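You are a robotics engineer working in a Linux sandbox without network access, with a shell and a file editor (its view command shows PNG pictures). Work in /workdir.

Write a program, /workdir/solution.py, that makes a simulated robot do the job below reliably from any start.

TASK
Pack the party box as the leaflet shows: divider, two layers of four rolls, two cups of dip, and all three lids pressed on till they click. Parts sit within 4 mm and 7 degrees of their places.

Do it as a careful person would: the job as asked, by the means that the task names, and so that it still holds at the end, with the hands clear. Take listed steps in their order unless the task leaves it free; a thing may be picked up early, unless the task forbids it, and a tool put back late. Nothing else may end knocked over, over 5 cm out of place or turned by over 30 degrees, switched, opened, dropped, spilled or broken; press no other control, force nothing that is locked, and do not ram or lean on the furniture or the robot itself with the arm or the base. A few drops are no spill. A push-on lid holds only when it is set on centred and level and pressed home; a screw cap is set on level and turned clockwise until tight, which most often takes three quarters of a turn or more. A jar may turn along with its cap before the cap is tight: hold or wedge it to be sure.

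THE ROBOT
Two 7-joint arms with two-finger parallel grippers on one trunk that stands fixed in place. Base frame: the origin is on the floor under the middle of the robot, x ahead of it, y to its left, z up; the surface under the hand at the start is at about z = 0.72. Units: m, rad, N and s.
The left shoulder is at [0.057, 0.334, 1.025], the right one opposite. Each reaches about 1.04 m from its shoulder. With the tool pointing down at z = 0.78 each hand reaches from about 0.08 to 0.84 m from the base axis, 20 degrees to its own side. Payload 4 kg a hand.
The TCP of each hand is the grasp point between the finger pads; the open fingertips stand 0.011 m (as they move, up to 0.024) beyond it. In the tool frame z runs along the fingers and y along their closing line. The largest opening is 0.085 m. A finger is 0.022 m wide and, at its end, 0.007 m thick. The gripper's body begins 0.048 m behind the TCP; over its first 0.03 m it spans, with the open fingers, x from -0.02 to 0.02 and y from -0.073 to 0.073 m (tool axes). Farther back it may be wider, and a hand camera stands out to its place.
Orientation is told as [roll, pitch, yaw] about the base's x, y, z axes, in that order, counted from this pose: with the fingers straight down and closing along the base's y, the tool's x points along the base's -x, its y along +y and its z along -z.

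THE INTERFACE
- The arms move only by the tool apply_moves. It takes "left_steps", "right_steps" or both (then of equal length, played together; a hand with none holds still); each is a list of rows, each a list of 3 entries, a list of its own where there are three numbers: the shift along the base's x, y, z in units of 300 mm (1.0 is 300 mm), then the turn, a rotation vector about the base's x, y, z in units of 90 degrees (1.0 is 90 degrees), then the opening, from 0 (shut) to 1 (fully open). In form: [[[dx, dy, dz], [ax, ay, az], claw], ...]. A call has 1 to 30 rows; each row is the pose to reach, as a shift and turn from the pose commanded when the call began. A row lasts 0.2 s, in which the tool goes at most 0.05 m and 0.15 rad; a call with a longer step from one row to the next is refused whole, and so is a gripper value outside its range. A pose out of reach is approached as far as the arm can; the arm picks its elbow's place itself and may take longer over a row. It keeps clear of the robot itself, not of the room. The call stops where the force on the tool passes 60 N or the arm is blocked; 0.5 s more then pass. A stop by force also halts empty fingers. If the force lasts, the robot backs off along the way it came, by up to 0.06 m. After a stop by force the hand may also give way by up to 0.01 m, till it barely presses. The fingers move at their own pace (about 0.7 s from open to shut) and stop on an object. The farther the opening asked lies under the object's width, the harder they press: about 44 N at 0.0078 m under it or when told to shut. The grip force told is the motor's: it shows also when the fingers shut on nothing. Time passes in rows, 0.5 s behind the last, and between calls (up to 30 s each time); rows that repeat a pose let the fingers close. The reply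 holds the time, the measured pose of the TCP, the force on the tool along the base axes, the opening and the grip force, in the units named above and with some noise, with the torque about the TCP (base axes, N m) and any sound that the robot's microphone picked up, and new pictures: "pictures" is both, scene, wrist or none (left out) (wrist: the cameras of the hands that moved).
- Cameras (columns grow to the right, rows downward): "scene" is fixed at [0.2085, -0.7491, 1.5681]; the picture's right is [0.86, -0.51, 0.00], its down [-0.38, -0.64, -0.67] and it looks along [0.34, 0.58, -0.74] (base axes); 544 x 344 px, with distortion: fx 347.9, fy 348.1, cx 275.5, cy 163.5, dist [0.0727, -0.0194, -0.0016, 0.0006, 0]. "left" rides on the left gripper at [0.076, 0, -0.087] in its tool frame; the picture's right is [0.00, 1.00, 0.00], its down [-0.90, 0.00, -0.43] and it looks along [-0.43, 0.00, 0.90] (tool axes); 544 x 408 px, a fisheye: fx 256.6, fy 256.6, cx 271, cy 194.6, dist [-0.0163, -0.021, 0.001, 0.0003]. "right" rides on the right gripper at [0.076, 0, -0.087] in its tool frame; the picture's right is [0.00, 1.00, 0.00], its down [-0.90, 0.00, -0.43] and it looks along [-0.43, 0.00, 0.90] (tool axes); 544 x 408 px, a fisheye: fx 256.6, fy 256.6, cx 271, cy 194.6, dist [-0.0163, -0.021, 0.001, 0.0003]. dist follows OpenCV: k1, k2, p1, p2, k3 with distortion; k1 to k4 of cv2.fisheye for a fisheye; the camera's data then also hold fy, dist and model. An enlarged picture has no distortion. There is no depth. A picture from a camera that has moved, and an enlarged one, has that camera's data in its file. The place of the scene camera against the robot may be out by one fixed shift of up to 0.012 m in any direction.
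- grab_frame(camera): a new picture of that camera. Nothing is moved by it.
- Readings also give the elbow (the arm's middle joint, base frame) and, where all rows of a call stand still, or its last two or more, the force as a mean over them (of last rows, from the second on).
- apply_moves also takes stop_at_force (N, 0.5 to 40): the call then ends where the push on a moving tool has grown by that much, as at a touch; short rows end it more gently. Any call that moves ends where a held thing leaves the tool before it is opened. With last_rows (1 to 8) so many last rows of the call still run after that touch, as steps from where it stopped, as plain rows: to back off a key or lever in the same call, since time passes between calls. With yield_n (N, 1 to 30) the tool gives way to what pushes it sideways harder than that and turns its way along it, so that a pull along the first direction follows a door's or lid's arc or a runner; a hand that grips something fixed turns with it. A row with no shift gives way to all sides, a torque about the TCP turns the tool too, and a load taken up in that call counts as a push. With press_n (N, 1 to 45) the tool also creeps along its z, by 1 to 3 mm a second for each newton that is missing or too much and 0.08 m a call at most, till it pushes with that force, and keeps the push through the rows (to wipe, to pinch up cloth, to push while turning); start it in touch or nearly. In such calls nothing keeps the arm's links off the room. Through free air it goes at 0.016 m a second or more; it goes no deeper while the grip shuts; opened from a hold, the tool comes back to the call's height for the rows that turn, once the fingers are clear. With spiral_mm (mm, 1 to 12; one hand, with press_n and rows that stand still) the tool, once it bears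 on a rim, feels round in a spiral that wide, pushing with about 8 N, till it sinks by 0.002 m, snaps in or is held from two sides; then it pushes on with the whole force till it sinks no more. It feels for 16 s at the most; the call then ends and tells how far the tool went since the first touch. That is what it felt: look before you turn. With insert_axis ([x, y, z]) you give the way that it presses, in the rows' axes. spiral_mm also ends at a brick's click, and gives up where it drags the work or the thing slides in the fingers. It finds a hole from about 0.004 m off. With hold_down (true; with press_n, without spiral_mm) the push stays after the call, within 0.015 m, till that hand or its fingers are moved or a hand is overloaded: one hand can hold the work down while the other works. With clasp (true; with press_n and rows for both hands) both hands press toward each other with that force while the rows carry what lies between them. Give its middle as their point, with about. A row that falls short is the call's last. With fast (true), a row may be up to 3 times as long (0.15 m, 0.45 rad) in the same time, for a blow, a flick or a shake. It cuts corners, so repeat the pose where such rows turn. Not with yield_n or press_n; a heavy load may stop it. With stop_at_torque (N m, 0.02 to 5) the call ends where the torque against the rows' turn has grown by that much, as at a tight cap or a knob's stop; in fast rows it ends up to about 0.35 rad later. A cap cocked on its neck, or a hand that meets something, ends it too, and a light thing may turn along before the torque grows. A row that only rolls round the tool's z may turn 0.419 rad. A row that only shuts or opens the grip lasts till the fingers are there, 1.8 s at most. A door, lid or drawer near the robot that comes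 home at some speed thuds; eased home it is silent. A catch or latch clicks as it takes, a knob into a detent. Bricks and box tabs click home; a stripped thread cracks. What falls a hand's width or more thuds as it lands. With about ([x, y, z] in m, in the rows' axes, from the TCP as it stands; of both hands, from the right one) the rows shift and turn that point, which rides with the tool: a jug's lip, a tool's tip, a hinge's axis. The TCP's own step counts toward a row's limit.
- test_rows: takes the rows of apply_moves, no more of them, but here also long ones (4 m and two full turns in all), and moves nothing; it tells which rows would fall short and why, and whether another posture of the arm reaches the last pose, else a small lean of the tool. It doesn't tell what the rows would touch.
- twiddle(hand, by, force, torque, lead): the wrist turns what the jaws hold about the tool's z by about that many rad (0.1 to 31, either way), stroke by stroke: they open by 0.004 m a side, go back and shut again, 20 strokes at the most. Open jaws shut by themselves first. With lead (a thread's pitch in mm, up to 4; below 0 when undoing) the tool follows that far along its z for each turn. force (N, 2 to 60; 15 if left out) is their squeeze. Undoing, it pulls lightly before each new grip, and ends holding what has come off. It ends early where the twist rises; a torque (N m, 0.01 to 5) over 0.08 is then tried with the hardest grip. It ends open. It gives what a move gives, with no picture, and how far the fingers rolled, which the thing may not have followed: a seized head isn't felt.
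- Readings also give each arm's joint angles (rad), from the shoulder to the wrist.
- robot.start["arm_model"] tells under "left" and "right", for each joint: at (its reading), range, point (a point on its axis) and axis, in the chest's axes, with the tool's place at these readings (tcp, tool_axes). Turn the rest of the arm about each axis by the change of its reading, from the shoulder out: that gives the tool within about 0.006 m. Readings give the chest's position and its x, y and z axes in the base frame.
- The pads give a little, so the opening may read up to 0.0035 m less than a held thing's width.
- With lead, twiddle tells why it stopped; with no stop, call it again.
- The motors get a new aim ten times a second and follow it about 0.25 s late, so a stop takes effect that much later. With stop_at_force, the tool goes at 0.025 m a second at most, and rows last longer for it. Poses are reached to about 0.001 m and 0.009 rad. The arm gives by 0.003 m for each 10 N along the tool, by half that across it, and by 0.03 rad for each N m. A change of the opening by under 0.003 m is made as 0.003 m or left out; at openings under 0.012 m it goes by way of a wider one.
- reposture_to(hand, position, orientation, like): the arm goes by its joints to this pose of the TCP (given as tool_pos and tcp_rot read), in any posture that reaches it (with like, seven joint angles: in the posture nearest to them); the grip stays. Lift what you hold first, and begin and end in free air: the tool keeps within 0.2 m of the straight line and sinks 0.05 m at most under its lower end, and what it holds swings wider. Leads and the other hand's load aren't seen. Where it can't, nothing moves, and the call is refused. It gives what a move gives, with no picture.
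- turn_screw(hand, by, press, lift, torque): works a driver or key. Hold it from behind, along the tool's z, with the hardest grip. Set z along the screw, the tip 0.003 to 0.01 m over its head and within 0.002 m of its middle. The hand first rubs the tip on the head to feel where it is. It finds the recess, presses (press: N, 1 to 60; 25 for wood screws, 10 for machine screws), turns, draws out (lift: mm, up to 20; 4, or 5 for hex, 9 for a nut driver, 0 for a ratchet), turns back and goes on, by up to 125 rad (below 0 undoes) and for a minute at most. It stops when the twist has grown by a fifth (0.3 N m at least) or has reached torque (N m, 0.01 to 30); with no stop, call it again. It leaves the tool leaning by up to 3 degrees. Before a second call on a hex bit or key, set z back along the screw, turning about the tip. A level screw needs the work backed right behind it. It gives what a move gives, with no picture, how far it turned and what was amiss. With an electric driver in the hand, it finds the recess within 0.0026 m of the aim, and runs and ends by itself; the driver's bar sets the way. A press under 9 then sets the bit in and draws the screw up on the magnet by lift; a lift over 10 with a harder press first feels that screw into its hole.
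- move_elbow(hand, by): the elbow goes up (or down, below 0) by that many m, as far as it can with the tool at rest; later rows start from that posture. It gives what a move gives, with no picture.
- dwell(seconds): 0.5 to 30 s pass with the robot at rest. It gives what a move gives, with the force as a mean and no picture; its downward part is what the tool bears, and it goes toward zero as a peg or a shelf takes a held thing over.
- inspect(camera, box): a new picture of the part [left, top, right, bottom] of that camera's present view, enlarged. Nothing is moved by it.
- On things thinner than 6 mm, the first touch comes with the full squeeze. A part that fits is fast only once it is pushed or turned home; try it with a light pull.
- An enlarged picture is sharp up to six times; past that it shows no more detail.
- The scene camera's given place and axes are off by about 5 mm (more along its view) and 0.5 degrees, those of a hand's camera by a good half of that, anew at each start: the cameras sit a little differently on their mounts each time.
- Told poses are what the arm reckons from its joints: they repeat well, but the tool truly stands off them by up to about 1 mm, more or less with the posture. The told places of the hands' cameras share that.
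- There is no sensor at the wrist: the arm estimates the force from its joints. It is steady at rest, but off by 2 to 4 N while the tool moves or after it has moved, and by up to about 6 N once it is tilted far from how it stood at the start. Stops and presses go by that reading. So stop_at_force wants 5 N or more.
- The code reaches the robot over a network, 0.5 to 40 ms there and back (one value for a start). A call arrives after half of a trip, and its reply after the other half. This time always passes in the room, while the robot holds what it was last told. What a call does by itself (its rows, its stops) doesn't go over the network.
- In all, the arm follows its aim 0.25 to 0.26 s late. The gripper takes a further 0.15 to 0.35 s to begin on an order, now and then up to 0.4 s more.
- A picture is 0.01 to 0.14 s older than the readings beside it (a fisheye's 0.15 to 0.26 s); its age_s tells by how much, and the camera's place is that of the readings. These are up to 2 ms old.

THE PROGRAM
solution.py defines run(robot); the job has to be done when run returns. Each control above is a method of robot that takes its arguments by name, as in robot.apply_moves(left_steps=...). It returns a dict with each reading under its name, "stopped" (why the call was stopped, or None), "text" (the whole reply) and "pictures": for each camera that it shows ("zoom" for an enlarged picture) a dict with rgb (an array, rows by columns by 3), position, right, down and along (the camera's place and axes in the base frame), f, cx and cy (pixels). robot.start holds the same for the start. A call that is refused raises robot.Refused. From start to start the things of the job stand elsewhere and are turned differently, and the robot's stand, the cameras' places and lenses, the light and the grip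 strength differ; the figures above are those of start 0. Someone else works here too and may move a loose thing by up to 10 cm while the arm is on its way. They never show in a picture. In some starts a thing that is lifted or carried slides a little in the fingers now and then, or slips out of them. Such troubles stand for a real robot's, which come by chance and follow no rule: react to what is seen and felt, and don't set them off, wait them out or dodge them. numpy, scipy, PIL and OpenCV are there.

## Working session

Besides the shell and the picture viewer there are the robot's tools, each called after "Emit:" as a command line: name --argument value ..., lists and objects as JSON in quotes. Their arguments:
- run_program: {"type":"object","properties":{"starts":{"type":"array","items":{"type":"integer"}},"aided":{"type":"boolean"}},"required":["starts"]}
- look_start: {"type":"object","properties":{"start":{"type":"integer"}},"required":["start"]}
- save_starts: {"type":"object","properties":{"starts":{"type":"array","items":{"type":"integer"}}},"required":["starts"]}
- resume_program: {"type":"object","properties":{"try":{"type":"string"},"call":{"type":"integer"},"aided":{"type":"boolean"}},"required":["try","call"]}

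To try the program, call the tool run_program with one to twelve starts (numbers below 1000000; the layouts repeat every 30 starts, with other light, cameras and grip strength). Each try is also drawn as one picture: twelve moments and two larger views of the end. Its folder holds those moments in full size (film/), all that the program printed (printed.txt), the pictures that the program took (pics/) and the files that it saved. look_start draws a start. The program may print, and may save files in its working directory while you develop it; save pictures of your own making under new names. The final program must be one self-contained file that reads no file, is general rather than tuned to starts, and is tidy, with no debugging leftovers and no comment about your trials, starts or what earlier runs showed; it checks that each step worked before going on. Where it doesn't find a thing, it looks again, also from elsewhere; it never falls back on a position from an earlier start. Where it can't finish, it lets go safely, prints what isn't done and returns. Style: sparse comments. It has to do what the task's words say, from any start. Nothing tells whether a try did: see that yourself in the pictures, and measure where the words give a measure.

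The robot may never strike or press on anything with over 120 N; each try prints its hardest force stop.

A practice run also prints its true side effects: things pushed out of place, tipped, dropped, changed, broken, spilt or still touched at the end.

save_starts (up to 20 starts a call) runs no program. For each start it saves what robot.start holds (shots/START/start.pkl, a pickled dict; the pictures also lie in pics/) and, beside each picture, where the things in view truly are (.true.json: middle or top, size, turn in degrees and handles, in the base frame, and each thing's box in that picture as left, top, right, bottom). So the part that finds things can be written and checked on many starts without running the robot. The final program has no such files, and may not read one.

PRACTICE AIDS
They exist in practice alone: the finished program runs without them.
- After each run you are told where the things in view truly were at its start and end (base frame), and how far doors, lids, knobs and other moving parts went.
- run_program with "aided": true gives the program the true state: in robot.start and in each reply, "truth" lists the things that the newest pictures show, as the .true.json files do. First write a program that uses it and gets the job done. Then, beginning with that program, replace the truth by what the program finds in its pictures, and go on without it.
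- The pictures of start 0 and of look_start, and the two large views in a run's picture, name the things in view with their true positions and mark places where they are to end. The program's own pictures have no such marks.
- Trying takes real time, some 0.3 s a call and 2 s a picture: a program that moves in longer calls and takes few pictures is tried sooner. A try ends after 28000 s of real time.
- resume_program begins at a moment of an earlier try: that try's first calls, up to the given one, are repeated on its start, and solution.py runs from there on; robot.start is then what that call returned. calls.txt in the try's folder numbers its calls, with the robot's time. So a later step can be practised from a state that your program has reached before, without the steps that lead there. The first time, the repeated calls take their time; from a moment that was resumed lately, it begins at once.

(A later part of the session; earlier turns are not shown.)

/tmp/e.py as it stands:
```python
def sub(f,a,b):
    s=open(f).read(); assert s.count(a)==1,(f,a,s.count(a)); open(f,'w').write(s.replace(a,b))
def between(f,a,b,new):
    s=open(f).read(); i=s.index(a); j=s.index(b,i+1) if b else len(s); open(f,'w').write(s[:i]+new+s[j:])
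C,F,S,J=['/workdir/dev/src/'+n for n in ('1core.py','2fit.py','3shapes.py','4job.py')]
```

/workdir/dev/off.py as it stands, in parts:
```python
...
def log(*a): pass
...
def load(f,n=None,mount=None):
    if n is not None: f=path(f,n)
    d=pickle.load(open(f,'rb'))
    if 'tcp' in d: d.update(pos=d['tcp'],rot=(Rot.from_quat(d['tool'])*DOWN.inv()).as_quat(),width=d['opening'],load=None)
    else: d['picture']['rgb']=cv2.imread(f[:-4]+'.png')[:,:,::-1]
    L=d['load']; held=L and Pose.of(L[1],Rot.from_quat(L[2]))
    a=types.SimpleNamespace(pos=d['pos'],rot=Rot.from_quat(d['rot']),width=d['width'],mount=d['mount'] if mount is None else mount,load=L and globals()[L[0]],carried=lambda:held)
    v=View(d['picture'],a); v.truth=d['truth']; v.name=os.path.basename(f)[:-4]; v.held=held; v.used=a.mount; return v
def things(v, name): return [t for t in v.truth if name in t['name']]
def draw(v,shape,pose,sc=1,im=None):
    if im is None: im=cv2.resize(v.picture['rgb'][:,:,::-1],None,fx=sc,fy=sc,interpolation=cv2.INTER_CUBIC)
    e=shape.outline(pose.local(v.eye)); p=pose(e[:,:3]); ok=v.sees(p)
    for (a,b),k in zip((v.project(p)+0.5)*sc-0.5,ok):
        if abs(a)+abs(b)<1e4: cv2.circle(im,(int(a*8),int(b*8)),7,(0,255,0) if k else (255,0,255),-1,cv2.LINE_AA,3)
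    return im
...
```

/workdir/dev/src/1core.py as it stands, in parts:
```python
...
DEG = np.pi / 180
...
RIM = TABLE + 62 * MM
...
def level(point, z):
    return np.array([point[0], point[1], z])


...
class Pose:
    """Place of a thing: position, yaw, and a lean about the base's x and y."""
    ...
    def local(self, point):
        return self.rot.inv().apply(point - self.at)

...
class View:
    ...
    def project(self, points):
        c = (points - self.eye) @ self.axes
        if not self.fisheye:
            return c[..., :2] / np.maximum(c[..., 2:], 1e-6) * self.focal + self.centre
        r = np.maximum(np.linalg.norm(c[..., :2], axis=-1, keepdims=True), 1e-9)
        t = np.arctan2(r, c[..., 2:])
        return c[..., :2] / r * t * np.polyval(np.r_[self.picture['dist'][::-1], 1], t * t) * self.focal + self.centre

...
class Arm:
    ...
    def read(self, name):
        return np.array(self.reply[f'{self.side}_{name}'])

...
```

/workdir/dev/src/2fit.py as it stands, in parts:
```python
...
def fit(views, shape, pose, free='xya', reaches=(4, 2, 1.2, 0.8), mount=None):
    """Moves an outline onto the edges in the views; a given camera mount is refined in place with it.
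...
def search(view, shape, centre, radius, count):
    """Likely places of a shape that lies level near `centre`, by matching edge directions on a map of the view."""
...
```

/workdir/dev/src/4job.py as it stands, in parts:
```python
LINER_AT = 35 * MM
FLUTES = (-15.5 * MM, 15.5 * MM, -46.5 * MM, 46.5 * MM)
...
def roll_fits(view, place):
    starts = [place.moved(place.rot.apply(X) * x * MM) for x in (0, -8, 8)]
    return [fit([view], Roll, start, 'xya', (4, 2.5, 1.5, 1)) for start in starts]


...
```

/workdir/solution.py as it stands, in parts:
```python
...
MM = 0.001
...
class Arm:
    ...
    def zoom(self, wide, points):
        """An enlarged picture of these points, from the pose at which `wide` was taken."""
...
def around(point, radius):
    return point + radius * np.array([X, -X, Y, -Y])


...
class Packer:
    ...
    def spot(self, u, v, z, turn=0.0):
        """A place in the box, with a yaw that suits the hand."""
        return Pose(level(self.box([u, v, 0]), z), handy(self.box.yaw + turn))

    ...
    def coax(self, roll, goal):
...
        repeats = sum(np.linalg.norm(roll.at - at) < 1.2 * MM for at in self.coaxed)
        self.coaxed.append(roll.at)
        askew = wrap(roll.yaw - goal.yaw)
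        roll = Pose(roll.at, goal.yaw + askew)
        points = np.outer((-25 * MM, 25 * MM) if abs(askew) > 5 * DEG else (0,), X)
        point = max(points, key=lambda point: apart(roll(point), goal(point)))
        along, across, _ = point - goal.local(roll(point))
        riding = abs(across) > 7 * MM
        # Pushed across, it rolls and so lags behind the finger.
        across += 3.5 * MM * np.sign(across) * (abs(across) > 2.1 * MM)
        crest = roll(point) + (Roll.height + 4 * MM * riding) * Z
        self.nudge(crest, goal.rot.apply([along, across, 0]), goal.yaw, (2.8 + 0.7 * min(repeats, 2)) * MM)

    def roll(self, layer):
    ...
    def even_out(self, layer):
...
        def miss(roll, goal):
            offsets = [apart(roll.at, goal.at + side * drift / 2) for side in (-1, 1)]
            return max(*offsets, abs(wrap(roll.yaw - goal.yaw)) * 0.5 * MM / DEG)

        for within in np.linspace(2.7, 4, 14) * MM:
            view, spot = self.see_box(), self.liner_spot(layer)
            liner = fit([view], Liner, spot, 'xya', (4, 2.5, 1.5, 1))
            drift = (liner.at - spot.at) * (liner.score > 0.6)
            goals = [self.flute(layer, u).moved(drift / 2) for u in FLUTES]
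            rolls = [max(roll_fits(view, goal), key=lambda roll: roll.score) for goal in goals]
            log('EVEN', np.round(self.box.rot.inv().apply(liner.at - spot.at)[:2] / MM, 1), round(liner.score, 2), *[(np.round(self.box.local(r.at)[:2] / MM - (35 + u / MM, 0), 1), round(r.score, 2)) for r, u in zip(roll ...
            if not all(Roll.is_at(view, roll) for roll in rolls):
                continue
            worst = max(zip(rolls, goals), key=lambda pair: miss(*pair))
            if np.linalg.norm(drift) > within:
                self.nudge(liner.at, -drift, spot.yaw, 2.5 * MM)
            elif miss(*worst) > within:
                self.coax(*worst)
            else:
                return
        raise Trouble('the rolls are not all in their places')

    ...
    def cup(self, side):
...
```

```bash
cd /workdir; cat > /tmp/bias.py <<'E'
import glob,re,sys,numpy as np,collections
D=collections.defaultdict(list)
for d in sorted(glob.glob('runs/0[56]*_start*')):
    n=int(d[5:8])
    if n<50: continue
    try: L=open(d+'/log.txt').read().splitlines()
    except: continue
    E=collections.defaultdict(list)
    for l in L:
        m=re.search(r'CHECK (roll) \[(.*?)\].*true (.*)',l)
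        if not m: continue
        p=np.array(m[2].split(),float)
        T=[np.array(t.split()[:3],float) for t in re.findall(r'\((.*?)\)',m[3])]
        T=[t for t in T if abs(t[2]-p[2])<4 and np.hypot(*(t-p)[:2])<4]
        fl=min((-11.5,19.5,50.5,81.5),key=lambda u:abs(u-p[0]))
        if T: E[int(T[0][2]>-30),fl].append((p-T[0])[:2])
    for k in E: D[k].append(np.mean(E[k],0))
for k in sorted(D):
    a=np.array(D[k]); print(k,len(a),np.round(a.mean(0),2),np.round(a.std(0),2))
E
python /tmp/bias.py; python - <<'E'
exec(open('/workdir/dev/off.py').read())
v=load('/workdir/runs/062_start95/081r_examine.pkl')
b=things(v,'party box')[0]; box=Pose(level(b['centre'],RIM),(b['yaw']+180)*DEG); box=fit([v],Box,box,'xya',(2,1.5,1))
print(box, box.local(v.eye))
im=None
for u in FLUTES:
    g=Pose(level(box([LINER_AT+u,0,0]),0.762),box.yaw+np.pi/2); r=max(roll_fits(v,g),key=lambda r:r.score); im=draw(v,Roll,r,4,im)
im=draw(v,Box,box,4,im)
c=(v.project(box([0.03,0,0]))*4).astype(int)
cv2.imwrite('/workdir/pics/m.png',im[c[1]-400:c[1]+400,c[0]-480:c[0]+480])
E
```

```text
(0, -11.5) 71 [0.32 0.67] [0.39 0.51]
(0, 19.5) 72 [0.47 0.64] [0.39 0.5 ]
(0, 50.5) 72 [0.67 0.55] [0.45 0.58]
(0, 81.5) 71 [0.61 0.19] [0.48 0.51]
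(1, -11.5) 67 [0.36 0.61] [0.39 0.49]
(1, 19.5) 69 [0.33 0.47] [0.42 0.48]
(1, 50.5) 69 [0.53 0.48] [0.51 0.54]
(1, 81.5) 67 [0.53 0.36] [0.42 0.48]
[426.38 -233.07 782.00 a95.13 s1.00] [-0.00167878 -0.03061031  0.18758889]
```

View /workdir/pics/m.png

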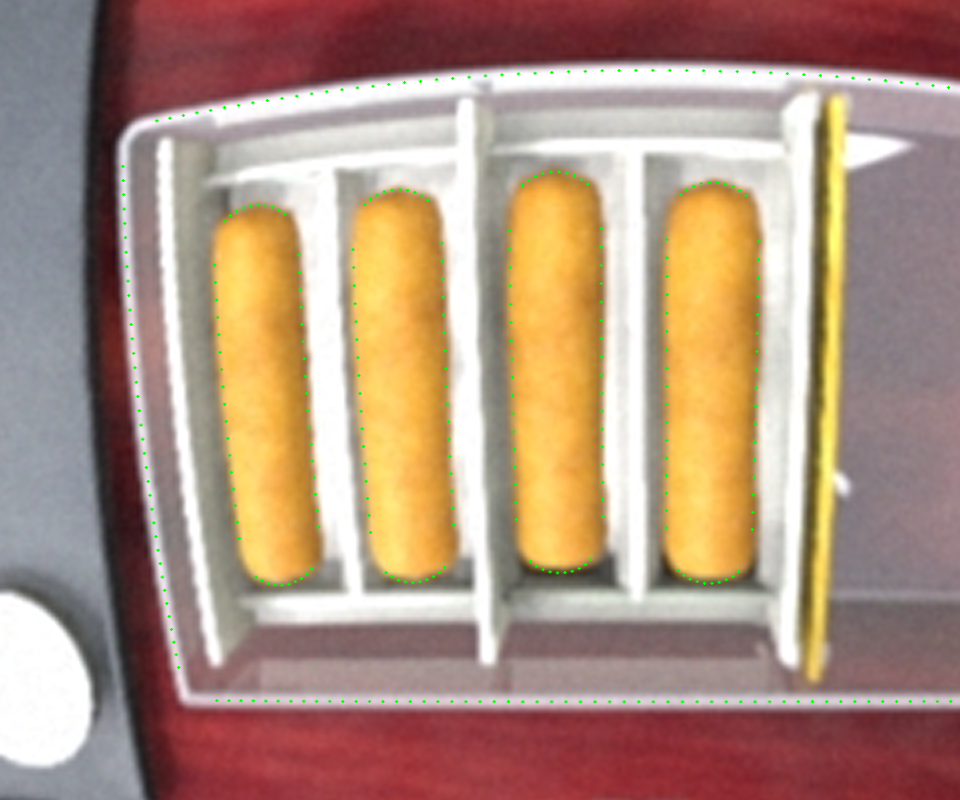

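```bash
cd /workdir; cat > /tmp/ed.py <<'E'
exec(open('/tmp/e.py').read())
sub(J,"repeats = sum(np.linalg.norm(roll.at - at) < 1.2 * MM for at in self.coaxed)","repeats = min(sum(np.linalg.norm(roll.at - at) < 1.2 * MM for at in self.coaxed), 2)")
sub(J,"across += 3.5 * MM * np.sign(across) * (abs(across) > 2.1 * MM)","across += (4 + repeats) * MM * np.sign(across) * (abs(across) > 2.1 * MM)")
sub(J,"(2.8 + 0.7 * min(repeats, 2)) * MM","(2.8 + 0.6 * repeats) * MM")
sub(J,"np.linspace(2.7, 4, 14)","np.linspace(2.5, 4, 16)")
E
python /tmp/ed.py; cp -r dev/src dev/old/src_ctx11b; python dev/tidy.py /workdir/solution.py; wc solution.py; sed -n '/^LINER_AT/,$p' solution.py | sed -n 425,560p
```

```text
unused view in tinted 549
unused pose in tinted 549
unused eye in outline 559
unused eye in outline 607
unused eye in outline 695
unused eye in outline 707
once __call__
1428 lines; longest 120 ; over 120: 0
 1428  7941 62603 solution.py
    def liner_spot(self, layer):
        return self.spot(LINER_AT, 0, FLOOR + layer * Liner.height, np.pi / 2)

    def flute(self, layer, u):
        return self.spot(LINER_AT + u, 0, FLOOR + layer * Liner.height - 14 * MM, np.pi / 2)

    def liner(self, layer):
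        def aim():
            return self.liner_spot(layer)

        def set_in():
            for _ in range(3):
                self.regard(self.bring(aim))
                self.home_in(self.hover(aim(), RIM + 3 * MM), 0.5 * MM)
                if self.lower(aim(), 3.5 * MM):
                    return self.release(15 * MM)
                self.rise()
            self.start_over()

        self.attempt(Liner, aim, set_in, lambda: self.stray(Liner, aim, 'xyzarp'))
        self.empty = list(FLUTES)

    def coax(self, roll, goal):
        """Nudges a roll toward its place, by one end if it lies askew, and more firmly if it stayed put before."""
        repeats = min(sum(np.linalg.norm(roll.at - at) < 1.2 * MM for at in self.coaxed), 2)
        self.coaxed.append(roll.at)
        askew = wrap(roll.yaw - goal.yaw)
        roll = Pose(roll.at, goal.yaw + askew)
        points = np.outer((-25 * MM, 25 * MM) if abs(askew) > 5 * DEG else (0,), X)
        point = max(points, key=lambda point: apart(roll(point), goal(point)))
        along, across, _ = point - goal.local(roll(point))
        riding = abs(across) > 7 * MM
        # Pushed across, it rolls and so lags behind the finger.
        across += (4 + repeats) * MM * np.sign(across) * (abs(across) > 2.1 * MM)
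        crest = roll(point) + (Roll.height + 4 * MM * riding) * Z
        self.nudge(crest, goal.rot.apply([along, across, 0]), goal.yaw, (2.8 + 0.6 * repeats) * MM)

    def roll(self, layer):
        top = FLOOR + layer * Liner.height

        def flute(u):
            return self.flute(layer, u)

        def aim():
            return flute(self.empty[0])

        def lay():
            """The fingers do not fit in a flute, and they need room from the divider and the wall."""
            arm = self.arm
            self.regard(self.bring(aim))
            room = (26 if layer == 1 else 19.5) * MM
            u = np.clip(LINER_AT + self.empty[0], Box.slot + 1.5 * MM + room, 100.5 * MM - room)
            rebound = layer * MM * (len(self.empty) == len(FLUTES))
            goal = self.over(self.spot(u, -rebound, top, np.pi / 2), top + (1 + layer * 0.7) * MM)
            self.home_in(Pose(level(goal.at, arm.carried().at[2]), goal.yaw), 0.8 * MM)
            arm.go(*arm.hand_for(goal), step=0.005, stop_at_force=7)
            self.release(24 * MM)

        def newest(view):
            """The roll in the box that is not one of those laid before."""
            def is_new(roll):
                laid = [flute(u) for u in FLUTES if u not in self.empty]
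                ray = roll.at - view.eye
                behind = view.eye + ray * (aim().at[2] - view.eye[2]) / ray[2]
                old = any(apart(behind, p.at) < 10 * MM and abs(wrap(roll.yaw - p.yaw)) < 12 * DEG for p in laid)
                return Roll.is_at(view, roll) and not old

            rolls = list(filter(is_new, roll_fits(view, aim())))
            if not rolls:
                planes = [level(flute(0).at, top + z) for z in (-10 * MM, 10 * MM)]
                guesses = [guess for plane in planes for guess in search(view, Roll, plane, 0.08, 10)]
                rolls = list(filter(is_new, (fit([view], Roll, guess, 'xyza', (5, 3, 1.5, 1)) for guess in guesses)))
            return max(rolls, key=lambda roll: roll.score, default=None)

        def bed():
            for _ in range(7):
                view = self.see_box()
                roll = newest(view)
                if roll is None:
                    raise Missing('a roll is not in its flute')
                self.empty.sort(key=lambda u: apart(flute(u).at, roll.at))
                goal = aim()
                askew = abs(wrap(roll.yaw - goal.yaw))
                if askew > 20 * DEG or abs(goal.local(roll.at)[1]) > 17 * MM or roll.at[2] > top:
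                    return roll, view
                if roll.at[2] != goal.at[2]:
                    roll = fit([view], Roll, Pose(level(roll.at, goal.at[2]), roll.yaw), 'xya', (3, 1.5, 1))
                if apart(roll.at, goal.at) < 5 * MM and askew < 6 * DEG:
                    self.empty = sorted(self.empty[1:], key=abs)
                    return None
                self.coax(roll, goal)
            raise Trouble('a roll does not lie in its flute')

        self.attempt(Roll, aim, lay, bed)

    def even_out(self, layer):
        """Nudges whatever lies worst until the liner is in its place, and the rolls are in theirs in box and liner."""
        def miss(roll, goal):
            offsets = [apart(roll.at, goal.at + side * drift / 2) for side in (-1, 1)]
            return max(*offsets, abs(wrap(roll.yaw - goal.yaw)) * 0.5 * MM / DEG)

        for within in np.linspace(2.5, 4, 16) * MM:
            view, spot = self.see_box(), self.liner_spot(layer)
            liner = fit([view], Liner, spot, 'xya', (4, 2.5, 1.5, 1))
            drift = (liner.at - spot.at) * (liner.score > 0.6)
            goals = [self.flute(layer, u).moved(drift / 2) for u in FLUTES]
            rolls = [max(roll_fits(view, goal), key=lambda roll: roll.score) for goal in goals]
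            if not all(Roll.is_at(view, roll) for roll in rolls):
                continue
            worst = max(zip(rolls, goals), key=lambda pair: miss(*pair))
            if np.linalg.norm(drift) > within:
                self.nudge(liner.at, -drift, spot.yaw, 2.5 * MM)
            elif miss(*worst) > within:
                self.coax(*worst)
            else:
                return
        raise Trouble('the rolls are not all in their places')

    def cup_spot(self, side, above=0.0):
        return self.spot(CUPS_AT[0], side * CUPS_AT[1], FLOOR + Cup.height + above, np.pi / 2)

    def look_at_cup(self, side):
        return self.visit(lambda: self.arm.look(self.cup_spot(side).at, 0.15, self.cup_spot(side).yaw, ahead=0.0))

    def see_cup(self, side):
        view, spot = self.look_at_cup(side), self.cup_spot(side)
        cup = fit([view], Cup, spot, 'xy', (6, 3, 1.5))
        if not Cup.is_at(view, cup):
            cup = min(detect(view, Cup, spot.at, 0.035), key=lambda p: apart(p.at, spot.at), default=None)
        if cup is None:
            raise Missing('a cup does not stand in its place')
        cup = fit([self.arm.zoom(view, around(cup.at, 0.036))], Cup, Pose(cup.at, spot.yaw), 'xy', (1.2, 0.6, 0.4))
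        return cup

    def see_lid(self, side):
        view, spot = self.look_at_cup(side), self.cup_spot(side, SEATED)
```

```bash
cd /workdir; ls runs/062_start95 | grep -v -E "^[0-9]{3}" ; ls runs/062_start95/film | head -30; cat runs/062_start95/printed.txt; cat dev/tidy.py; python - <<'E'
import re
L=open('/workdir/solution.py').read().splitlines()
for i in range(1,len(L)):
    m=re.match(r'\s*return (\w+)$',L[i])
    if m and re.match(r'\s*'+m[1]+' = ',L[i-1]): print(i,L[i-1],L[i])
E
```

```text
calls.txt
film
film.png
log.txt
pics
printed.txt
solution.py
00_0s.png
01_32s.png
02_56s.png
03_82s.png
04_110s.png
05_140s.png
06_187s.png
07_232s.png
08_291s.png
09_360s.png
10_450s.png
11_554s.png
The box is packed and all three lids clicked.
import ast,glob,sys,builtins,dis,types,runpy
src=''.join(open(f).read() for f in sorted(glob.glob('/workdir/dev/src/[1-4]*.py')))
drop=set()
for n in ast.walk(ast.parse(src)):
    if isinstance(n,ast.Expr):
        v=n.value.body if isinstance(n.value,ast.IfExp) else n.value
        if isinstance(v,ast.Call) and getattr(v.func,'id','')=='log': drop|=set(range(n.lineno,n.end_lineno+1))
out=''.join(l for i,l in enumerate(src.splitlines(True),1) if i not in drop and '#dev' not in l)
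code=compile(out,'s','exec'); path=sys.argv[1]; open(path,'w').write(out); g=runpy.run_path(path)
def walk(c):
    I=list(dis.get_instructions(c))
    for i in I:
        if i.opname=='LOAD_GLOBAL' and i.argval not in g and not hasattr(builtins,i.argval): print('UNDEFINED',i.argval,c.co_name)
    used=set()
    for i in I:
        if 'LOAD_FAST' in i.opname or 'LOAD_DEREF' in i.opname or 'CLOSURE' in i.opname: used|=set(i.argval if isinstance(i.argval,tuple) else [i.argval])
    for v in c.co_varnames:
        if v not in used and v not in ('_','self','cls') and v not in c.co_cellvars: print('unused',v,'in',c.co_name,c.co_firstlineno)
    for k in c.co_consts:
        if isinstance(k,types.CodeType): walk(k)
walk(code)
import re
for n in set(re.findall(r'^\s*(?:def|class) (\w+)',out,re.M))|set(k for k in g if not k.startswith('__')):
    if len(re.findall(r'\b'+n+r'\b',out))<2: print('once',n)
print(len(out.splitlines()),'lines; longest',max(map(len,out.splitlines())),'; over 120:',sum(len(l)>120 for l in out.splitlines()))
135             hidden = hidden | (enter < leave) & (0 < leave) & (leave < 0.97)         return hidden
1281         cup = fit([self.arm.zoom(view, around(cup.at, 0.036))], Cup, Pose(cup.at, spot.yaw), 'xy', (1.2, 0.6, 0.4))         return cup
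```

```bash
cd /workdir; cat > /tmp/ed.py <<'E'
exec(open('/tmp/e.py').read())
between(J,"        cup = fit([self.arm.zoom(view, around(cup.at, 0.036))]","    def see_lid","""        return fit([self.arm.zoom(view, around(cup.at, 0.036))], Cup, Pose(cup.at, spot.yaw), 'xy', (1.2, 0.6, 0.4))

""")
E
python /tmp/ed.py; python dev/tidy.py /workdir/solution.py; grep -n -E "log\(|open\(|pickle|truth|#dev" solution.py; grep -n "#" solution.py
```

```text
unused view in tinted 549
unused pose in tinted 549
unused eye in outline 559
unused eye in outline 607
unused eye in outline 695
unused eye in outline 707
once __call__
1427 lines; longest 120 ; over 120: 0
523:    return 100 * np.log(paleness(rgb) + 20)
895:            tones = np.log(view.sample(view.rgb.sum(-1), way(spots)) + 30).reshape(2, -1)
339:# An outline has a row for each edge point: place, outward and lengthwise direction, and kind.
340:# The kind is the width of a bright line, or one of these:
514:# From higher up, the edges of a small thing blur into one.
760:    # Finding things
886:    # Handling things
917:            # The jaws end a little wider with each grip, then much narrower: only that grip holds a roll.
951:            # A finger may stand on a tray's edge, and pass it with the jaws narrower.
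959:            # It may lie against a tray's edge, which was then between the jaws.
1109:    # The leaflet's steps
1182:        # Pushed across, it rolls and so lags behind the finger.
```

Emit:
run_program --starts '[200,201,202,203,204,205,206,207,208,209,210,211]'

```text
start 200: the program ran to its end; ended at 802 s after 623 calls; force stops 0; side effects: none; picture: runs/063_start200/film.png
truly, at the start (base frame, m): party box middle [0.535, -0.23, 0.751], turned -90.0 degrees; divider middle [0.444, -0.623, 0.751], turned -94.0 degrees; fluted liner middle [0.619, -0.442, 0.737], turned -94.0 degrees; fried party roll middle [0.617, 0.175, 0.734], turned 0.0 degrees; fried party roll middle [0.617, 0.12, 0.734], turned 0.0 degrees; fried party roll middle [0.617, 0.065, 0.734], turned 0.0 degrees; fried party roll middle [0.617, 0.01, 0.734], turned 0.0 degrees; fluted liner middle [0.609, -0.591, 0.737], turned -94.0 degrees; fried party roll middle [0.51, 0.175, 0.734], turned 0.0 degrees; fried party roll middle [0.51, 0.12, 0.734], turned 0.0 degrees; fried party roll middle [0.51, 0.065, 0.734], turned 0.0 degrees; fried party roll middle [0.51, 0.01, 0.734], turned 0.0 degrees; dip cup middle [0.418, 0.169, 0.742], turned -90.0 degrees; dip cup middle [0.418, 0.096, 0.742], turned -90.0 degrees; cup lid middle [0.418, 0.023, 0.728], turned -90.0 degrees; cup lid middle [0.418, -0.05, 0.728], turned -90.0 degrees
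truly, at the end (base frame, m): party box middle [0.537, -0.23, 0.751], turned -90.0 degrees; divider middle [0.538, -0.265, 0.751], turned -90.0 degrees; fluted liner middle [0.537, -0.195, 0.763], turned -90.0 degrees; fried party roll middle [0.538, -0.242, 0.762], turned -1.0 degrees; fried party roll middle [0.538, -0.15, 0.762], turned 0.0 degrees; fluted liner middle [0.539, -0.197, 0.737], turned -90.0 degrees; fried party roll middle [0.536, -0.18, 0.762], turned 0.0 degrees; fried party roll middle [0.537, -0.212, 0.762], turned 0.0 degrees; dip cup middle [0.508, -0.298, 0.742], turned -136.0 degrees; dip cup middle [0.568, -0.298, 0.742], turned -135.0 degrees; cup lid middle [0.568, -0.298, 0.758], turned -45.0 degrees; cup lid middle [0.508, -0.298, 0.758], turned -32.0 degrees; party box lid middle [0.537, -0.23, 0.789], turned -90.0 degrees
The box is packed and all three lids clicked.

start 201: the program ran to its end; ended at 699 s after 563 calls; force stops 0; side effects: none; picture: runs/063_start201/film.png
truly, at the start (base frame, m): party box middle [0.457, -0.192, 0.751], turned -90.0 degrees; divider middle [0.405, -0.587, 0.751], turned -90.0 degrees; fluted liner middle [0.568, -0.395, 0.737], turned -90.0 degrees; fried party roll middle [0.56, 0.231, 0.734], turned 0.0 degrees; fried party roll middle [0.56, 0.176, 0.734], turned 0.0 degrees; fried party roll middle [0.56, 0.121, 0.734], turned 0.0 degrees; fried party roll middle [0.559, 0.066, 0.734], turned 0.0 degrees; fluted liner middle [0.568, -0.545, 0.737], turned -90.0 degrees; fried party roll middle [0.453, 0.232, 0.734], turned 0.0 degrees; fried party roll middle [0.453, 0.177, 0.734], turned 0.0 degrees; fried party roll middle [0.453, 0.122, 0.734], turned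 0.0 degrees; fried party roll middle [0.452, 0.067, 0.734], turned 0.0 degrees; dip cup middle [0.361, 0.227, 0.742], turned -90.0 degrees; dip cup middle [0.361, 0.154, 0.742], turned -90.0 degrees; cup lid middle [0.36, 0.081, 0.728], turned -90.0 degrees; cup lid middle [0.36, 0.008, 0.728], turned -90.0 degrees
truly, at the end (base frame, m): party box middle [0.459, -0.191, 0.751], turned -90.0 degrees; divider middle [0.459, -0.226, 0.751], turned -90.0 degrees; fluted liner middle [0.46, -0.156, 0.763], turned -90.0 degrees; fried party roll middle [0.46, -0.203, 0.762], turned -1.0 degrees; fried party roll middle [0.46, -0.11, 0.762], turned 0.0 degrees; fluted liner middle [0.459, -0.155, 0.737], turned -90.0 degrees; fried party roll middle [0.459, -0.141, 0.762], turned 0.0 degrees; fried party roll middle [0.461, -0.173, 0.762], turned 0.0 degrees; dip cup middle [0.43, -0.259, 0.742], turned -124.0 degrees; dip cup middle [0.489, -0.259, 0.742], turned -57.0 degrees; cup lid middle [0.43, -0.259, 0.758], turned -46.0 degrees; cup lid middle [0.489, -0.259, 0.758], turned -32.0 degrees; party box lid middle [0.459, -0.191, 0.789], turned -90.0 degrees
The box is packed and all three lids clicked.

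start 202: the program ran to its end; ended at 756 s after 585 calls; force stops 0; side effects: none; picture: runs/063_start202/film.png
truly, at the start (base frame, m): party box middle [0.559, -0.242, 0.751], turned -97.0 degrees; divider middle [0.505, -0.637, 0.751], turned -90.0 degrees; fluted liner middle [0.668, -0.445, 0.737], turned -90.0 degrees; fried party roll middle [0.657, 0.175, 0.734], turned 1.0 degrees; fried party roll middle [0.658, 0.12, 0.734], turned 1.0 degrees; fried party roll middle [0.66, 0.065, 0.734], turned 1.0 degrees; fried party roll middle [0.661, 0.01, 0.734], turned 1.0 degrees; fluted liner middle [0.668, -0.595, 0.737], turned -90.0 degrees; fried party roll middle [0.55, 0.172, 0.734], turned 1.0 degrees; fried party roll middle [0.551, 0.117, 0.734], turned 1.0 degrees; fried party roll middle [0.553, 0.062, 0.734], turned 1.0 degrees; fried party roll middle [0.554, 0.007, 0.734], turned 1.0 degrees; dip cup middle [0.458, 0.164, 0.742], turned -89.0 degrees; dip cup middle [0.46, 0.091, 0.742], turned -89.0 degrees; cup lid middle [0.462, 0.018, 0.728], turned -89.0 degrees; cup lid middle [0.463, -0.055, 0.728], turned -89.0 degrees
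truly, at the end (base frame, m): party box middle [0.562, -0.242, 0.751], turned -96.0 degrees; divider middle [0.558, -0.277, 0.751], turned -97.0 degrees; fluted liner middle [0.566, -0.207, 0.763], turned -97.0 degrees; fried party roll middle [0.561, -0.251, 0.762], turned -7.0 degrees; fried party roll middle [0.571, -0.161, 0.762], turned -8.0 degrees; fried party roll middle [0.57, -0.193, 0.762], turned -8.0 degrees; fried party roll middle [0.564, -0.222, 0.762], turned -5.0 degrees; dip cup middle [0.526, -0.307, 0.742], turned -129.0 degrees; dip cup middle [0.583, -0.313, 0.742], turned -62.0 degrees; cup lid middle [0.583, -0.313, 0.758], turned -51.0 degrees; cup lid middle [0.526, -0.307, 0.758], turned -37.0 degrees; party box lid middle [0.562, -0.242, 0.789], turned -97.0 degrees
The box is packed and all three lids clicked.

start 203: the program ran to its end; ended at 740 s after 591 calls; force stops 0; side effects: none; picture: runs/063_start203/film.png
truly, at the start (base frame, m): party box middle [0.517, -0.244, 0.751], turned -88.0 degrees; divider middle [0.455, -0.637, 0.751], turned -90.0 degrees; fluted liner middle [0.618, -0.445, 0.737], turned -90.0 degrees; fried party roll middle [0.617, 0.175, 0.734], turned 0.0 degrees; fried party roll middle [0.617, 0.12, 0.734], turned 0.0 degrees; fried party roll middle [0.617, 0.065, 0.734], turned 0.0 degrees; fried party roll middle [0.617, 0.01, 0.734], turned 0.0 degrees; fluted liner middle [0.618, -0.595, 0.737], turned -90.0 degrees; fried party roll middle [0.51, 0.175, 0.734], turned 0.0 degrees; fried party roll middle [0.51, 0.12, 0.734], turned 0.0 degrees; fried party roll middle [0.51, 0.065, 0.734], turned 0.0 degrees; fried party roll middle [0.51, 0.01, 0.734],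 turned 0.0 degrees; dip cup middle [0.418, 0.169, 0.742], turned -90.0 degrees; dip cup middle [0.418, 0.096, 0.742], turned -90.0 degrees; cup lid middle [0.418, 0.023, 0.728], turned -90.0 degrees; cup lid middle [0.418, -0.05, 0.728], turned -90.0 degrees
truly, at the end (base frame, m): party box middle [0.52, -0.244, 0.751], turned -88.0 degrees; divider middle [0.521, -0.279, 0.751], turned -88.0 degrees; fluted liner middle [0.518, -0.209, 0.763], turned -88.0 degrees; fried party roll middle [0.521, -0.256, 0.762], turned 2.0 degrees; fried party roll middle [0.517, -0.162, 0.762], turned 1.0 degrees; fluted liner middle [0.521, -0.209, 0.737], turned -88.0 degrees; fried party roll middle [0.517, -0.226, 0.762], turned 2.0 degrees; fried party roll middle [0.519, -0.194, 0.762], turned 1.0 degrees; dip cup middle [0.493, -0.313, 0.742], turned -124.0 degrees; dip cup middle [0.552, -0.311, 0.742], turned -53.0 degrees; cup lid middle [0.493, -0.313, 0.758], turned -43.0 degrees; cup lid middle [0.552, -0.311, 0.758], turned -30.0 degrees; party box lid middle [0.52, -0.244, 0.789], turned -88.0 degrees
The box is packed and all three lids clicked.

start 204: the program ran to its end; ended at 734 s after 592 calls; force stops 0; side effects: none; picture: runs/063_start204/film.png
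truly, at the start (base frame, m): party box middle [0.43, -0.15, 0.751], turned -90.0 degrees; divider middle [0.355, -0.537, 0.751], turned -90.0 degrees; fluted liner middle [0.518, -0.345, 0.737], turned -90.0 degrees; fried party roll middle [0.517, 0.275, 0.734], turned 0.0 degrees; fried party roll middle [0.517, 0.22, 0.734], turned 0.0 degrees; fried party roll middle [0.517, 0.165, 0.734], turned 0.0 degrees; fried party roll middle [0.517, 0.11, 0.734], turned 0.0 degrees; fluted liner middle [0.518, -0.495, 0.737], turned -90.0 degrees; fried party roll middle [0.41, 0.275, 0.734], turned 0.0 degrees; fried party roll middle [0.41, 0.22, 0.734], turned 0.0 degrees; fried party roll middle [0.41, 0.165, 0.734], turned 0.0 degrees; fried party roll middle [0.41, 0.11, 0.734], turned 0.0 degrees; dip cup middle [0.318, 0.269, 0.742], turned -90.0 degrees; dip cup middle [0.318, 0.196, 0.742], turned -90.0 degrees; cup lid middle [0.318, 0.123, 0.728], turned -90.0 degrees; cup lid middle [0.318, 0.05, 0.728], turned -90.0 degrees
truly, at the end (base frame, m): party box middle [0.433, -0.149, 0.751], turned -90.0 degrees; divider middle [0.433, -0.184, 0.751], turned -90.0 degrees; fluted liner middle [0.432, -0.116, 0.763], turned -90.0 degrees; fried party roll middle [0.433, -0.161, 0.762], turned 0.0 degrees; fried party roll middle [0.433, -0.099, 0.762], turned 0.0 degrees; fluted liner middle [0.432, -0.114, 0.737], turned -90.0 degrees; fried party roll middle [0.431, -0.07, 0.762], turned 0.0 degrees; fried party roll middle [0.433, -0.13, 0.762], turned 1.0 degrees; dip cup middle [0.403, -0.217, 0.742], turned -90.0 degrees; dip cup middle [0.463, -0.217, 0.742], turned -135.0 degrees; cup lid middle [0.403, -0.217, 0.758], turned -45.0 degrees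; cup lid middle [0.463, -0.217, 0.758], turned -45.0 degrees; party box lid middle [0.433, -0.149, 0.789], turned -90.0 degrees
The box is packed and all three lids clicked.

start 205: the program ran to its end; ended at 804 s after 631 calls; force stops 0; side effects: none; picture: runs/063_start205/film.png
truly, at the start (base frame, m): party box middle [0.518, -0.088, 0.751], turned -81.0 degrees; divider middle [0.455, -0.487, 0.751], turned -90.0 degrees; fluted liner middle [0.618, -0.295, 0.737], turned -90.0 degrees; fried party roll middle [0.617, 0.325, 0.734], turned 0.0 degrees; fried party roll middle [0.617, 0.27, 0.734], turned 0.0 degrees; fried party roll middle [0.617, 0.215, 0.734], turned 0.0 degrees; fried party roll middle [0.617, 0.16, 0.734], turned 0.0 degrees; fluted liner middle [0.618, -0.445, 0.737], turned -90.0 degrees; fried party roll middle [0.51, 0.325, 0.734], turned 0.0 degrees; fried party roll middle [0.51, 0.27, 0.734], turned 0.0 degrees; fried party roll middle [0.51, 0.215, 0.734], turned 0.0 degrees; fried party roll middle [0.51, 0.16, 0.734], turned 0.0 degrees; dip cup middle [0.418, 0.319, 0.742], turned -90.0 degrees; dip cup middle [0.418, 0.246, 0.742], turned -90.0 degrees; cup lid middle [0.418, 0.173, 0.728], turned -90.0 degrees; cup lid middle [0.418, 0.1, 0.728], turned -90.0 degrees
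truly, at the end (base frame, m): party box middle [0.521, -0.088, 0.751], turned -81.0 degrees; divider middle [0.527, -0.122, 0.751], turned -81.0 degrees; fluted liner middle [0.513, -0.053, 0.763], turned -80.0 degrees; fried party roll middle [0.523, -0.1, 0.762], turned 10.0 degrees; fried party roll middle [0.513, -0.039, 0.762], turned 10.0 degrees; fluted liner middle [0.515, -0.053, 0.737], turned -80.0 degrees; fried party roll middle [0.507, -0.008, 0.762], turned 10.0 degrees; fried party roll middle [0.517, -0.07, 0.762], turned 9.0 degrees; dip cup middle [0.501, -0.16, 0.742], turned -80.0 degrees; dip cup middle [0.562, -0.149, 0.742], turned -126.0 degrees; cup lid middle [0.562, -0.149, 0.758], turned -36.0 degrees; cup lid middle [0.501, -0.16, 0.758], turned -24.0 degrees; party box lid middle [0.521, -0.088, 0.789], turned -81.0 degrees
The box is packed and all three lids clicked.

start 206: the program ran to its end; ended at 688 s after 540 calls; force stops 0; side effects: none; picture: runs/063_start206/film.png
truly, at the start (base frame, m): party box middle [0.535, -0.28, 0.751], turned -90.0 degrees; divider middle [0.455, -0.687, 0.751], turned -90.0 degrees; fluted liner middle [0.618, -0.495, 0.737], turned -90.0 degrees; fried party roll middle [0.617, 0.125, 0.734], turned 0.0 degrees; fried party roll middle [0.617, 0.07, 0.734], turned 0.0 degrees; fried party roll middle [0.617, 0.015, 0.734], turned 0.0 degrees; fried party roll middle [0.617, -0.04, 0.734], turned 0.0 degrees; fluted liner middle [0.618, -0.645, 0.737], turned -90.0 degrees; fried party roll middle [0.51, 0.125, 0.734], turned 0.0 degrees; fried party roll middle [0.51, 0.07, 0.734], turned 0.0 degrees; fried party roll middle [0.51, 0.015, 0.734], turned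 0.0 degrees; fried party roll middle [0.51, -0.04, 0.734], turned 0.0 degrees; dip cup middle [0.418, 0.119, 0.742], turned -90.0 degrees; dip cup middle [0.418, 0.046, 0.742], turned -90.0 degrees; cup lid middle [0.418, -0.027, 0.728], turned -90.0 degrees; cup lid middle [0.418, -0.1, 0.728], turned -90.0 degrees
truly, at the end (base frame, m): party box middle [0.538, -0.28, 0.751], turned -90.0 degrees; divider middle [0.538, -0.315, 0.751], turned -90.0 degrees; fluted liner middle [0.538, -0.245, 0.763], turned -89.0 degrees; fried party roll middle [0.539, -0.291, 0.762], turned 1.0 degrees; fried party roll middle [0.538, -0.23, 0.762], turned 1.0 degrees; fried party roll middle [0.537, -0.291, 0.736], turned 0.0 degrees; fried party roll middle [0.539, -0.23, 0.736], turned 1.0 degrees; fluted liner middle [0.538, -0.245, 0.737], turned -90.0 degrees; fried party roll middle [0.537, -0.2, 0.762], turned 0.0 degrees; fried party roll middle [0.538, -0.259, 0.762], turned -1.0 degrees; fried party roll middle [0.538, -0.197, 0.736], turned 0.0 degrees; fried party roll middle [0.537, -0.26, 0.736], turned 0.0 degrees; dip cup middle [0.568, -0.348, 0.742], turned -135.0 degrees; dip cup middle [0.509, -0.348, 0.742], turned -55.0 degrees; cup lid middle [0.568, -0.348, 0.758], turned -44.0 degrees; cup lid middle [0.509, -0.348, 0.758], turned -31.0 degrees
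The box is packed and all three lids clicked.

start 207: the program ran to its end; ended at 862 s after 679 calls; force stops 0; side effects: none; picture: runs/063_start207/film.png
truly, at the start (base frame, m): party box middle [0.43, -0.089, 0.751], turned -90.0 degrees; divider middle [0.355, -0.487, 0.751], turned -90.0 degrees; fluted liner middle [0.518, -0.295, 0.737], turned -90.0 degrees; fried party roll middle [0.503, 0.32, 0.734], turned 2.0 degrees; fried party roll middle [0.505, 0.265, 0.734], turned 2.0 degrees; fried party roll middle [0.506, 0.21, 0.734], turned 2.0 degrees; fried party roll middle [0.508, 0.155, 0.734], turned 2.0 degrees; fluted liner middle [0.518, -0.445, 0.737], turned -90.0 degrees; fried party roll middle [0.396, 0.317, 0.734], turned 2.0 degrees; fried party roll middle [0.398, 0.262, 0.734], turned 2.0 degrees; fried party roll middle [0.399, 0.207, 0.734], turned 2.0 degrees; fried party roll middle [0.401, 0.152, 0.734], turned 2.0 degrees; dip cup middle [0.304, 0.308, 0.742], turned -88.0 degrees; dip cup middle [0.306, 0.235, 0.742], turned -88.0 degrees; cup lid middle [0.309, 0.162, 0.728], turned -88.0 degrees; cup lid middle [0.311, 0.089, 0.728], turned -88.0 degrees
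truly, at the end (base frame, m): party box middle [0.432, -0.088, 0.751], turned -90.0 degrees; divider middle [0.432, -0.123, 0.751], turned -90.0 degrees; fried party roll middle [0.432, -0.099, 0.762], turned -1.0 degrees; fried party roll middle [0.431, -0.038, 0.762], turned 0.0 degrees; fried party roll middle [0.434, -0.069, 0.762], turned -2.0 degrees; fluted liner middle [0.432, -0.053, 0.763], turned -90.0 degrees; fried party roll middle [0.432, -0.008, 0.762], turned 0.0 degrees; dip cup middle [0.462, -0.155, 0.742], turned -133.0 degrees; dip cup middle [0.403, -0.159, 0.742], turned -92.0 degrees; cup lid middle [0.462, -0.155, 0.758], turned -43.0 degrees; cup lid middle [0.403, -0.159, 0.758], turned -131.0 degrees; party box lid middle [0.432, -0.088, 0.789], turned -90.0 degrees
The box is packed and all three lids clicked.

start 208: the program ran to its end; ended at 733 s after 594 calls; force stops 0; side effects: none; picture: runs/063_start208/film.png
truly, at the start (base frame, m): party box middle [0.535, -0.18, 0.751], turned -90.0 degrees; divider middle [0.461, -0.575, 0.751], turned -88.0 degrees; fluted liner middle [0.617, -0.376, 0.737], turned -88.0 degrees; fried party roll middle [0.614, 0.235, 0.734], turned 1.0 degrees; fried party roll middle [0.615, 0.18, 0.734], turned 1.0 degrees; fried party roll middle [0.615, 0.125, 0.734], turned 1.0 degrees; fried party roll middle [0.616, 0.07, 0.734], turned 1.0 degrees; fluted liner middle [0.622, -0.526, 0.737], turned -88.0 degrees; fried party roll middle [0.507, 0.234, 0.734], turned 1.0 degrees; fried party roll middle [0.508, 0.179, 0.734], turned 1.0 degrees; fried party roll middle [0.508, 0.124, 0.734], turned 1.0 degrees; fried party roll middle [0.509, 0.069, 0.734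], turned 1.0 degrees; dip cup middle [0.415, 0.227, 0.742], turned -89.0 degrees; dip cup middle [0.416, 0.154, 0.742], turned -89.0 degrees; cup lid middle [0.417, 0.081, 0.728], turned -89.0 degrees; cup lid middle [0.418, 0.008, 0.728], turned -89.0 degrees
truly, at the end (base frame, m): party box middle [0.538, -0.18, 0.751], turned -90.0 degrees; divider middle [0.538, -0.215, 0.751], turned -90.0 degrees; fluted liner middle [0.537, -0.145, 0.763], turned -90.0 degrees; fried party roll middle [0.537, -0.191, 0.762], turned 0.0 degrees; fried party roll middle [0.537, -0.129, 0.762], turned 0.0 degrees; fried party roll middle [0.538, -0.161, 0.762], turned 1.0 degrees; fluted liner middle [0.537, -0.145, 0.737], turned -90.0 degrees; fried party roll middle [0.538, -0.099, 0.762], turned 0.0 degrees; dip cup middle [0.509, -0.247, 0.742], turned -88.0 degrees; dip cup middle [0.568, -0.247, 0.742], turned -55.0 degrees; cup lid middle [0.509, -0.247, 0.758], turned -89.0 degrees; cup lid middle [0.568, -0.247, 0.758], turned -44.0 degrees; party box lid middle [0.538, -0.18, 0.789], turned -90.0 degrees
The box is packed and all three lids clicked.

start 209: the program ran to its end; ended at 804 s after 629 calls; force stops 0; side effects: none; picture: runs/063_start209/film.png
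truly, at the start (base frame, m): party box middle [0.384, -0.278, 0.751], turned -93.0 degrees; divider middle [0.305, -0.687, 0.751], turned -90.0 degrees; fluted liner middle [0.468, -0.495, 0.737], turned -90.0 degrees; fried party roll middle [0.467, 0.125, 0.734], turned 0.0 degrees; fried party roll middle [0.467, 0.07, 0.734], turned 0.0 degrees; fried party roll middle [0.467, 0.015, 0.734], turned 0.0 degrees; fried party roll middle [0.467, -0.04, 0.734], turned 0.0 degrees; fluted liner middle [0.468, -0.645, 0.737], turned -90.0 degrees; fried party roll middle [0.36, 0.125, 0.734], turned 0.0 degrees; fried party roll middle [0.36, 0.07, 0.734], turned 0.0 degrees; fried party roll middle [0.36, 0.015, 0.734], turned 0.0 degrees; fried party roll middle [0.36, -0.04, 0.734], turned 0.0 degrees; dip cup middle [0.268, 0.119, 0.742], turned -90.0 degrees; dip cup middle [0.268, 0.046, 0.742], turned -90.0 degrees; cup lid middle [0.268, -0.027, 0.728], turned -90.0 degrees; cup lid middle [0.268, -0.1, 0.728], turned -90.0 degrees
truly, at the end (base frame, m): party box middle [0.386, -0.278, 0.751], turned -93.0 degrees; divider middle [0.384, -0.312, 0.751], turned -93.0 degrees; fluted liner middle [0.388, -0.243, 0.763], turned -93.0 degrees; fried party roll middle [0.385, -0.288, 0.762], turned -4.0 degrees; fried party roll middle [0.389, -0.229, 0.762], turned -4.0 degrees; fried party roll middle [0.383, -0.291, 0.736], turned -3.0 degrees; fried party roll middle [0.386, -0.227, 0.736], turned -3.0 degrees; fluted liner middle [0.386, -0.243, 0.737], turned -93.0 degrees; fried party roll middle [0.391, -0.197, 0.762], turned -3.0 degrees; fried party roll middle [0.386, -0.259, 0.762], turned -3.0 degrees; fried party roll middle [0.388, -0.194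, 0.736], turned -3.0 degrees; fried party roll middle [0.388, -0.259, 0.736], turned -4.0 degrees; dip cup middle [0.353, -0.344, 0.742], turned -82.0 degrees; dip cup middle [0.413, -0.347, 0.742], turned -60.0 degrees; cup lid middle [0.413, -0.347, 0.758], turned -48.0 degrees; cup lid middle [0.353, -0.344, 0.758], turned -35.0 degrees
The box is packed and all three lids clicked.

start 210: the program ran to its end; ended at 769 s after 606 calls; force stops 0; side effects: none; picture: runs/063_start210/film.png
truly, at the start (base frame, m): party box middle [0.577, -0.144, 0.751], turned -84.0 degrees; divider middle [0.505, -0.537, 0.751], turned -90.0 degrees; fluted liner middle [0.668, -0.345, 0.737], turned -90.0 degrees; fried party roll middle [0.667, 0.275, 0.734], turned 0.0 degrees; fried party roll middle [0.667, 0.22, 0.734], turned 0.0 degrees; fried party roll middle [0.667, 0.165, 0.734], turned 0.0 degrees; fried party roll middle [0.667, 0.11, 0.734], turned 0.0 degrees; fluted liner middle [0.668, -0.495, 0.737], turned -90.0 degrees; fried party roll middle [0.56, 0.275, 0.734], turned 0.0 degrees; fried party roll middle [0.56, 0.22, 0.734], turned 0.0 degrees; fried party roll middle [0.56, 0.165, 0.734], turned 0.0 degrees; fried party roll middle [0.56, 0.11, 0.734], turned 0.0 degrees; dip cup middle [0.468, 0.269, 0.742], turned -90.0 degrees; dip cup middle [0.468, 0.196, 0.742], turned -90.0 degrees; cup lid middle [0.468, 0.123, 0.728], turned -90.0 degrees; cup lid middle [0.468, 0.05, 0.728], turned -90.0 degrees
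truly, at the end (base frame, m): party box middle [0.581, -0.144, 0.751], turned -83.0 degrees; divider middle [0.586, -0.178, 0.751], turned -83.0 degrees; fluted liner middle [0.576, -0.109, 0.737], turned -83.0 degrees; fried party roll middle [0.582, -0.156, 0.762], turned 6.0 degrees; fried party roll middle [0.575, -0.094, 0.762], turned 7.0 degrees; fluted liner middle [0.576, -0.109, 0.763], turned -83.0 degrees; fried party roll middle [0.57, -0.064, 0.762], turned 6.0 degrees; fried party roll middle [0.577, -0.124, 0.762], turned 7.0 degrees; dip cup middle [0.56, -0.214, 0.742], turned -117.0 degrees; dip cup middle [0.619, -0.207, 0.742], turned -49.0 degrees; cup lid middle [0.56, -0.214, 0.758], turned -38.0 degrees; cup lid middle [0.619, -0.207, 0.758], turned -141.0 degrees; party box lid middle [0.581, -0.144, 0.789], turned -83.0 degrees
The box is packed and all three lids clicked.

start 211: the program ran to its end; ended at 721 s after 578 calls; force stops 0; side effects: none; picture: runs/063_start211/film.png
truly, at the start (base frame, m): party box middle [0.435, -0.28, 0.751], turned -90.0 degrees; divider middle [0.357, -0.677, 0.751], turned -90.0 degrees; fluted liner middle [0.521, -0.486, 0.737], turned -90.0 degrees; fried party roll middle [0.518, 0.125, 0.734], turned -2.0 degrees; fried party roll middle [0.516, 0.07, 0.734], turned -2.0 degrees; fried party roll middle [0.515, 0.015, 0.734], turned -2.0 degrees; fried party roll middle [0.513, -0.04, 0.734], turned -2.0 degrees; fluted liner middle [0.52, -0.636, 0.737], turned -90.0 degrees; fried party roll middle [0.411, 0.128, 0.734], turned -2.0 degrees; fried party roll middle [0.409, 0.073, 0.734], turned -2.0 degrees; fried party roll middle [0.408, 0.018, 0.734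], turned -2.0 degrees; fried party roll middle [0.406, -0.037, 0.734], turned -2.0 degrees; dip cup middle [0.319, 0.125, 0.742], turned -92.0 degrees; dip cup middle [0.317, 0.052, 0.742], turned -92.0 degrees; cup lid middle [0.314, -0.021, 0.728], turned -92.0 degrees; cup lid middle [0.312, -0.094, 0.728], turned -92.0 degrees
truly, at the end (base frame, m): party box middle [0.437, -0.279, 0.751], turned -90.0 degrees; divider middle [0.437, -0.315, 0.751], turned -90.0 degrees; fluted liner middle [0.437, -0.244, 0.737], turned -89.0 degrees; fried party roll middle [0.437, -0.29, 0.762], turned 0.0 degrees; fried party roll middle [0.437, -0.229, 0.762], turned 0.0 degrees; fried party roll middle [0.437, -0.292, 0.736], turned 1.0 degrees; fried party roll middle [0.436, -0.228, 0.736], turned 1.0 degrees; fluted liner middle [0.437, -0.245, 0.763], turned -90.0 degrees; fried party roll middle [0.436, -0.199, 0.762], turned 0.0 degrees; fried party roll middle [0.439, -0.259, 0.762], turned -1.0 degrees; fried party roll middle [0.437, -0.197, 0.736], turned 1.0 degrees; fried party roll middle [0.436, -0.261, 0.736], turned 0.0 degrees; dip cup middle [0.409, -0.348, 0.742], turned -80.0 degrees; dip cup middle [0.468, -0.347, 0.742], turned -125.0 degrees; cup lid middle [0.409, -0.348, 0.758], turned -47.0 degrees; cup lid middle [0.468, -0.347, 0.758], turned -33.0 degrees
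The box is packed and all three lids clicked.
```

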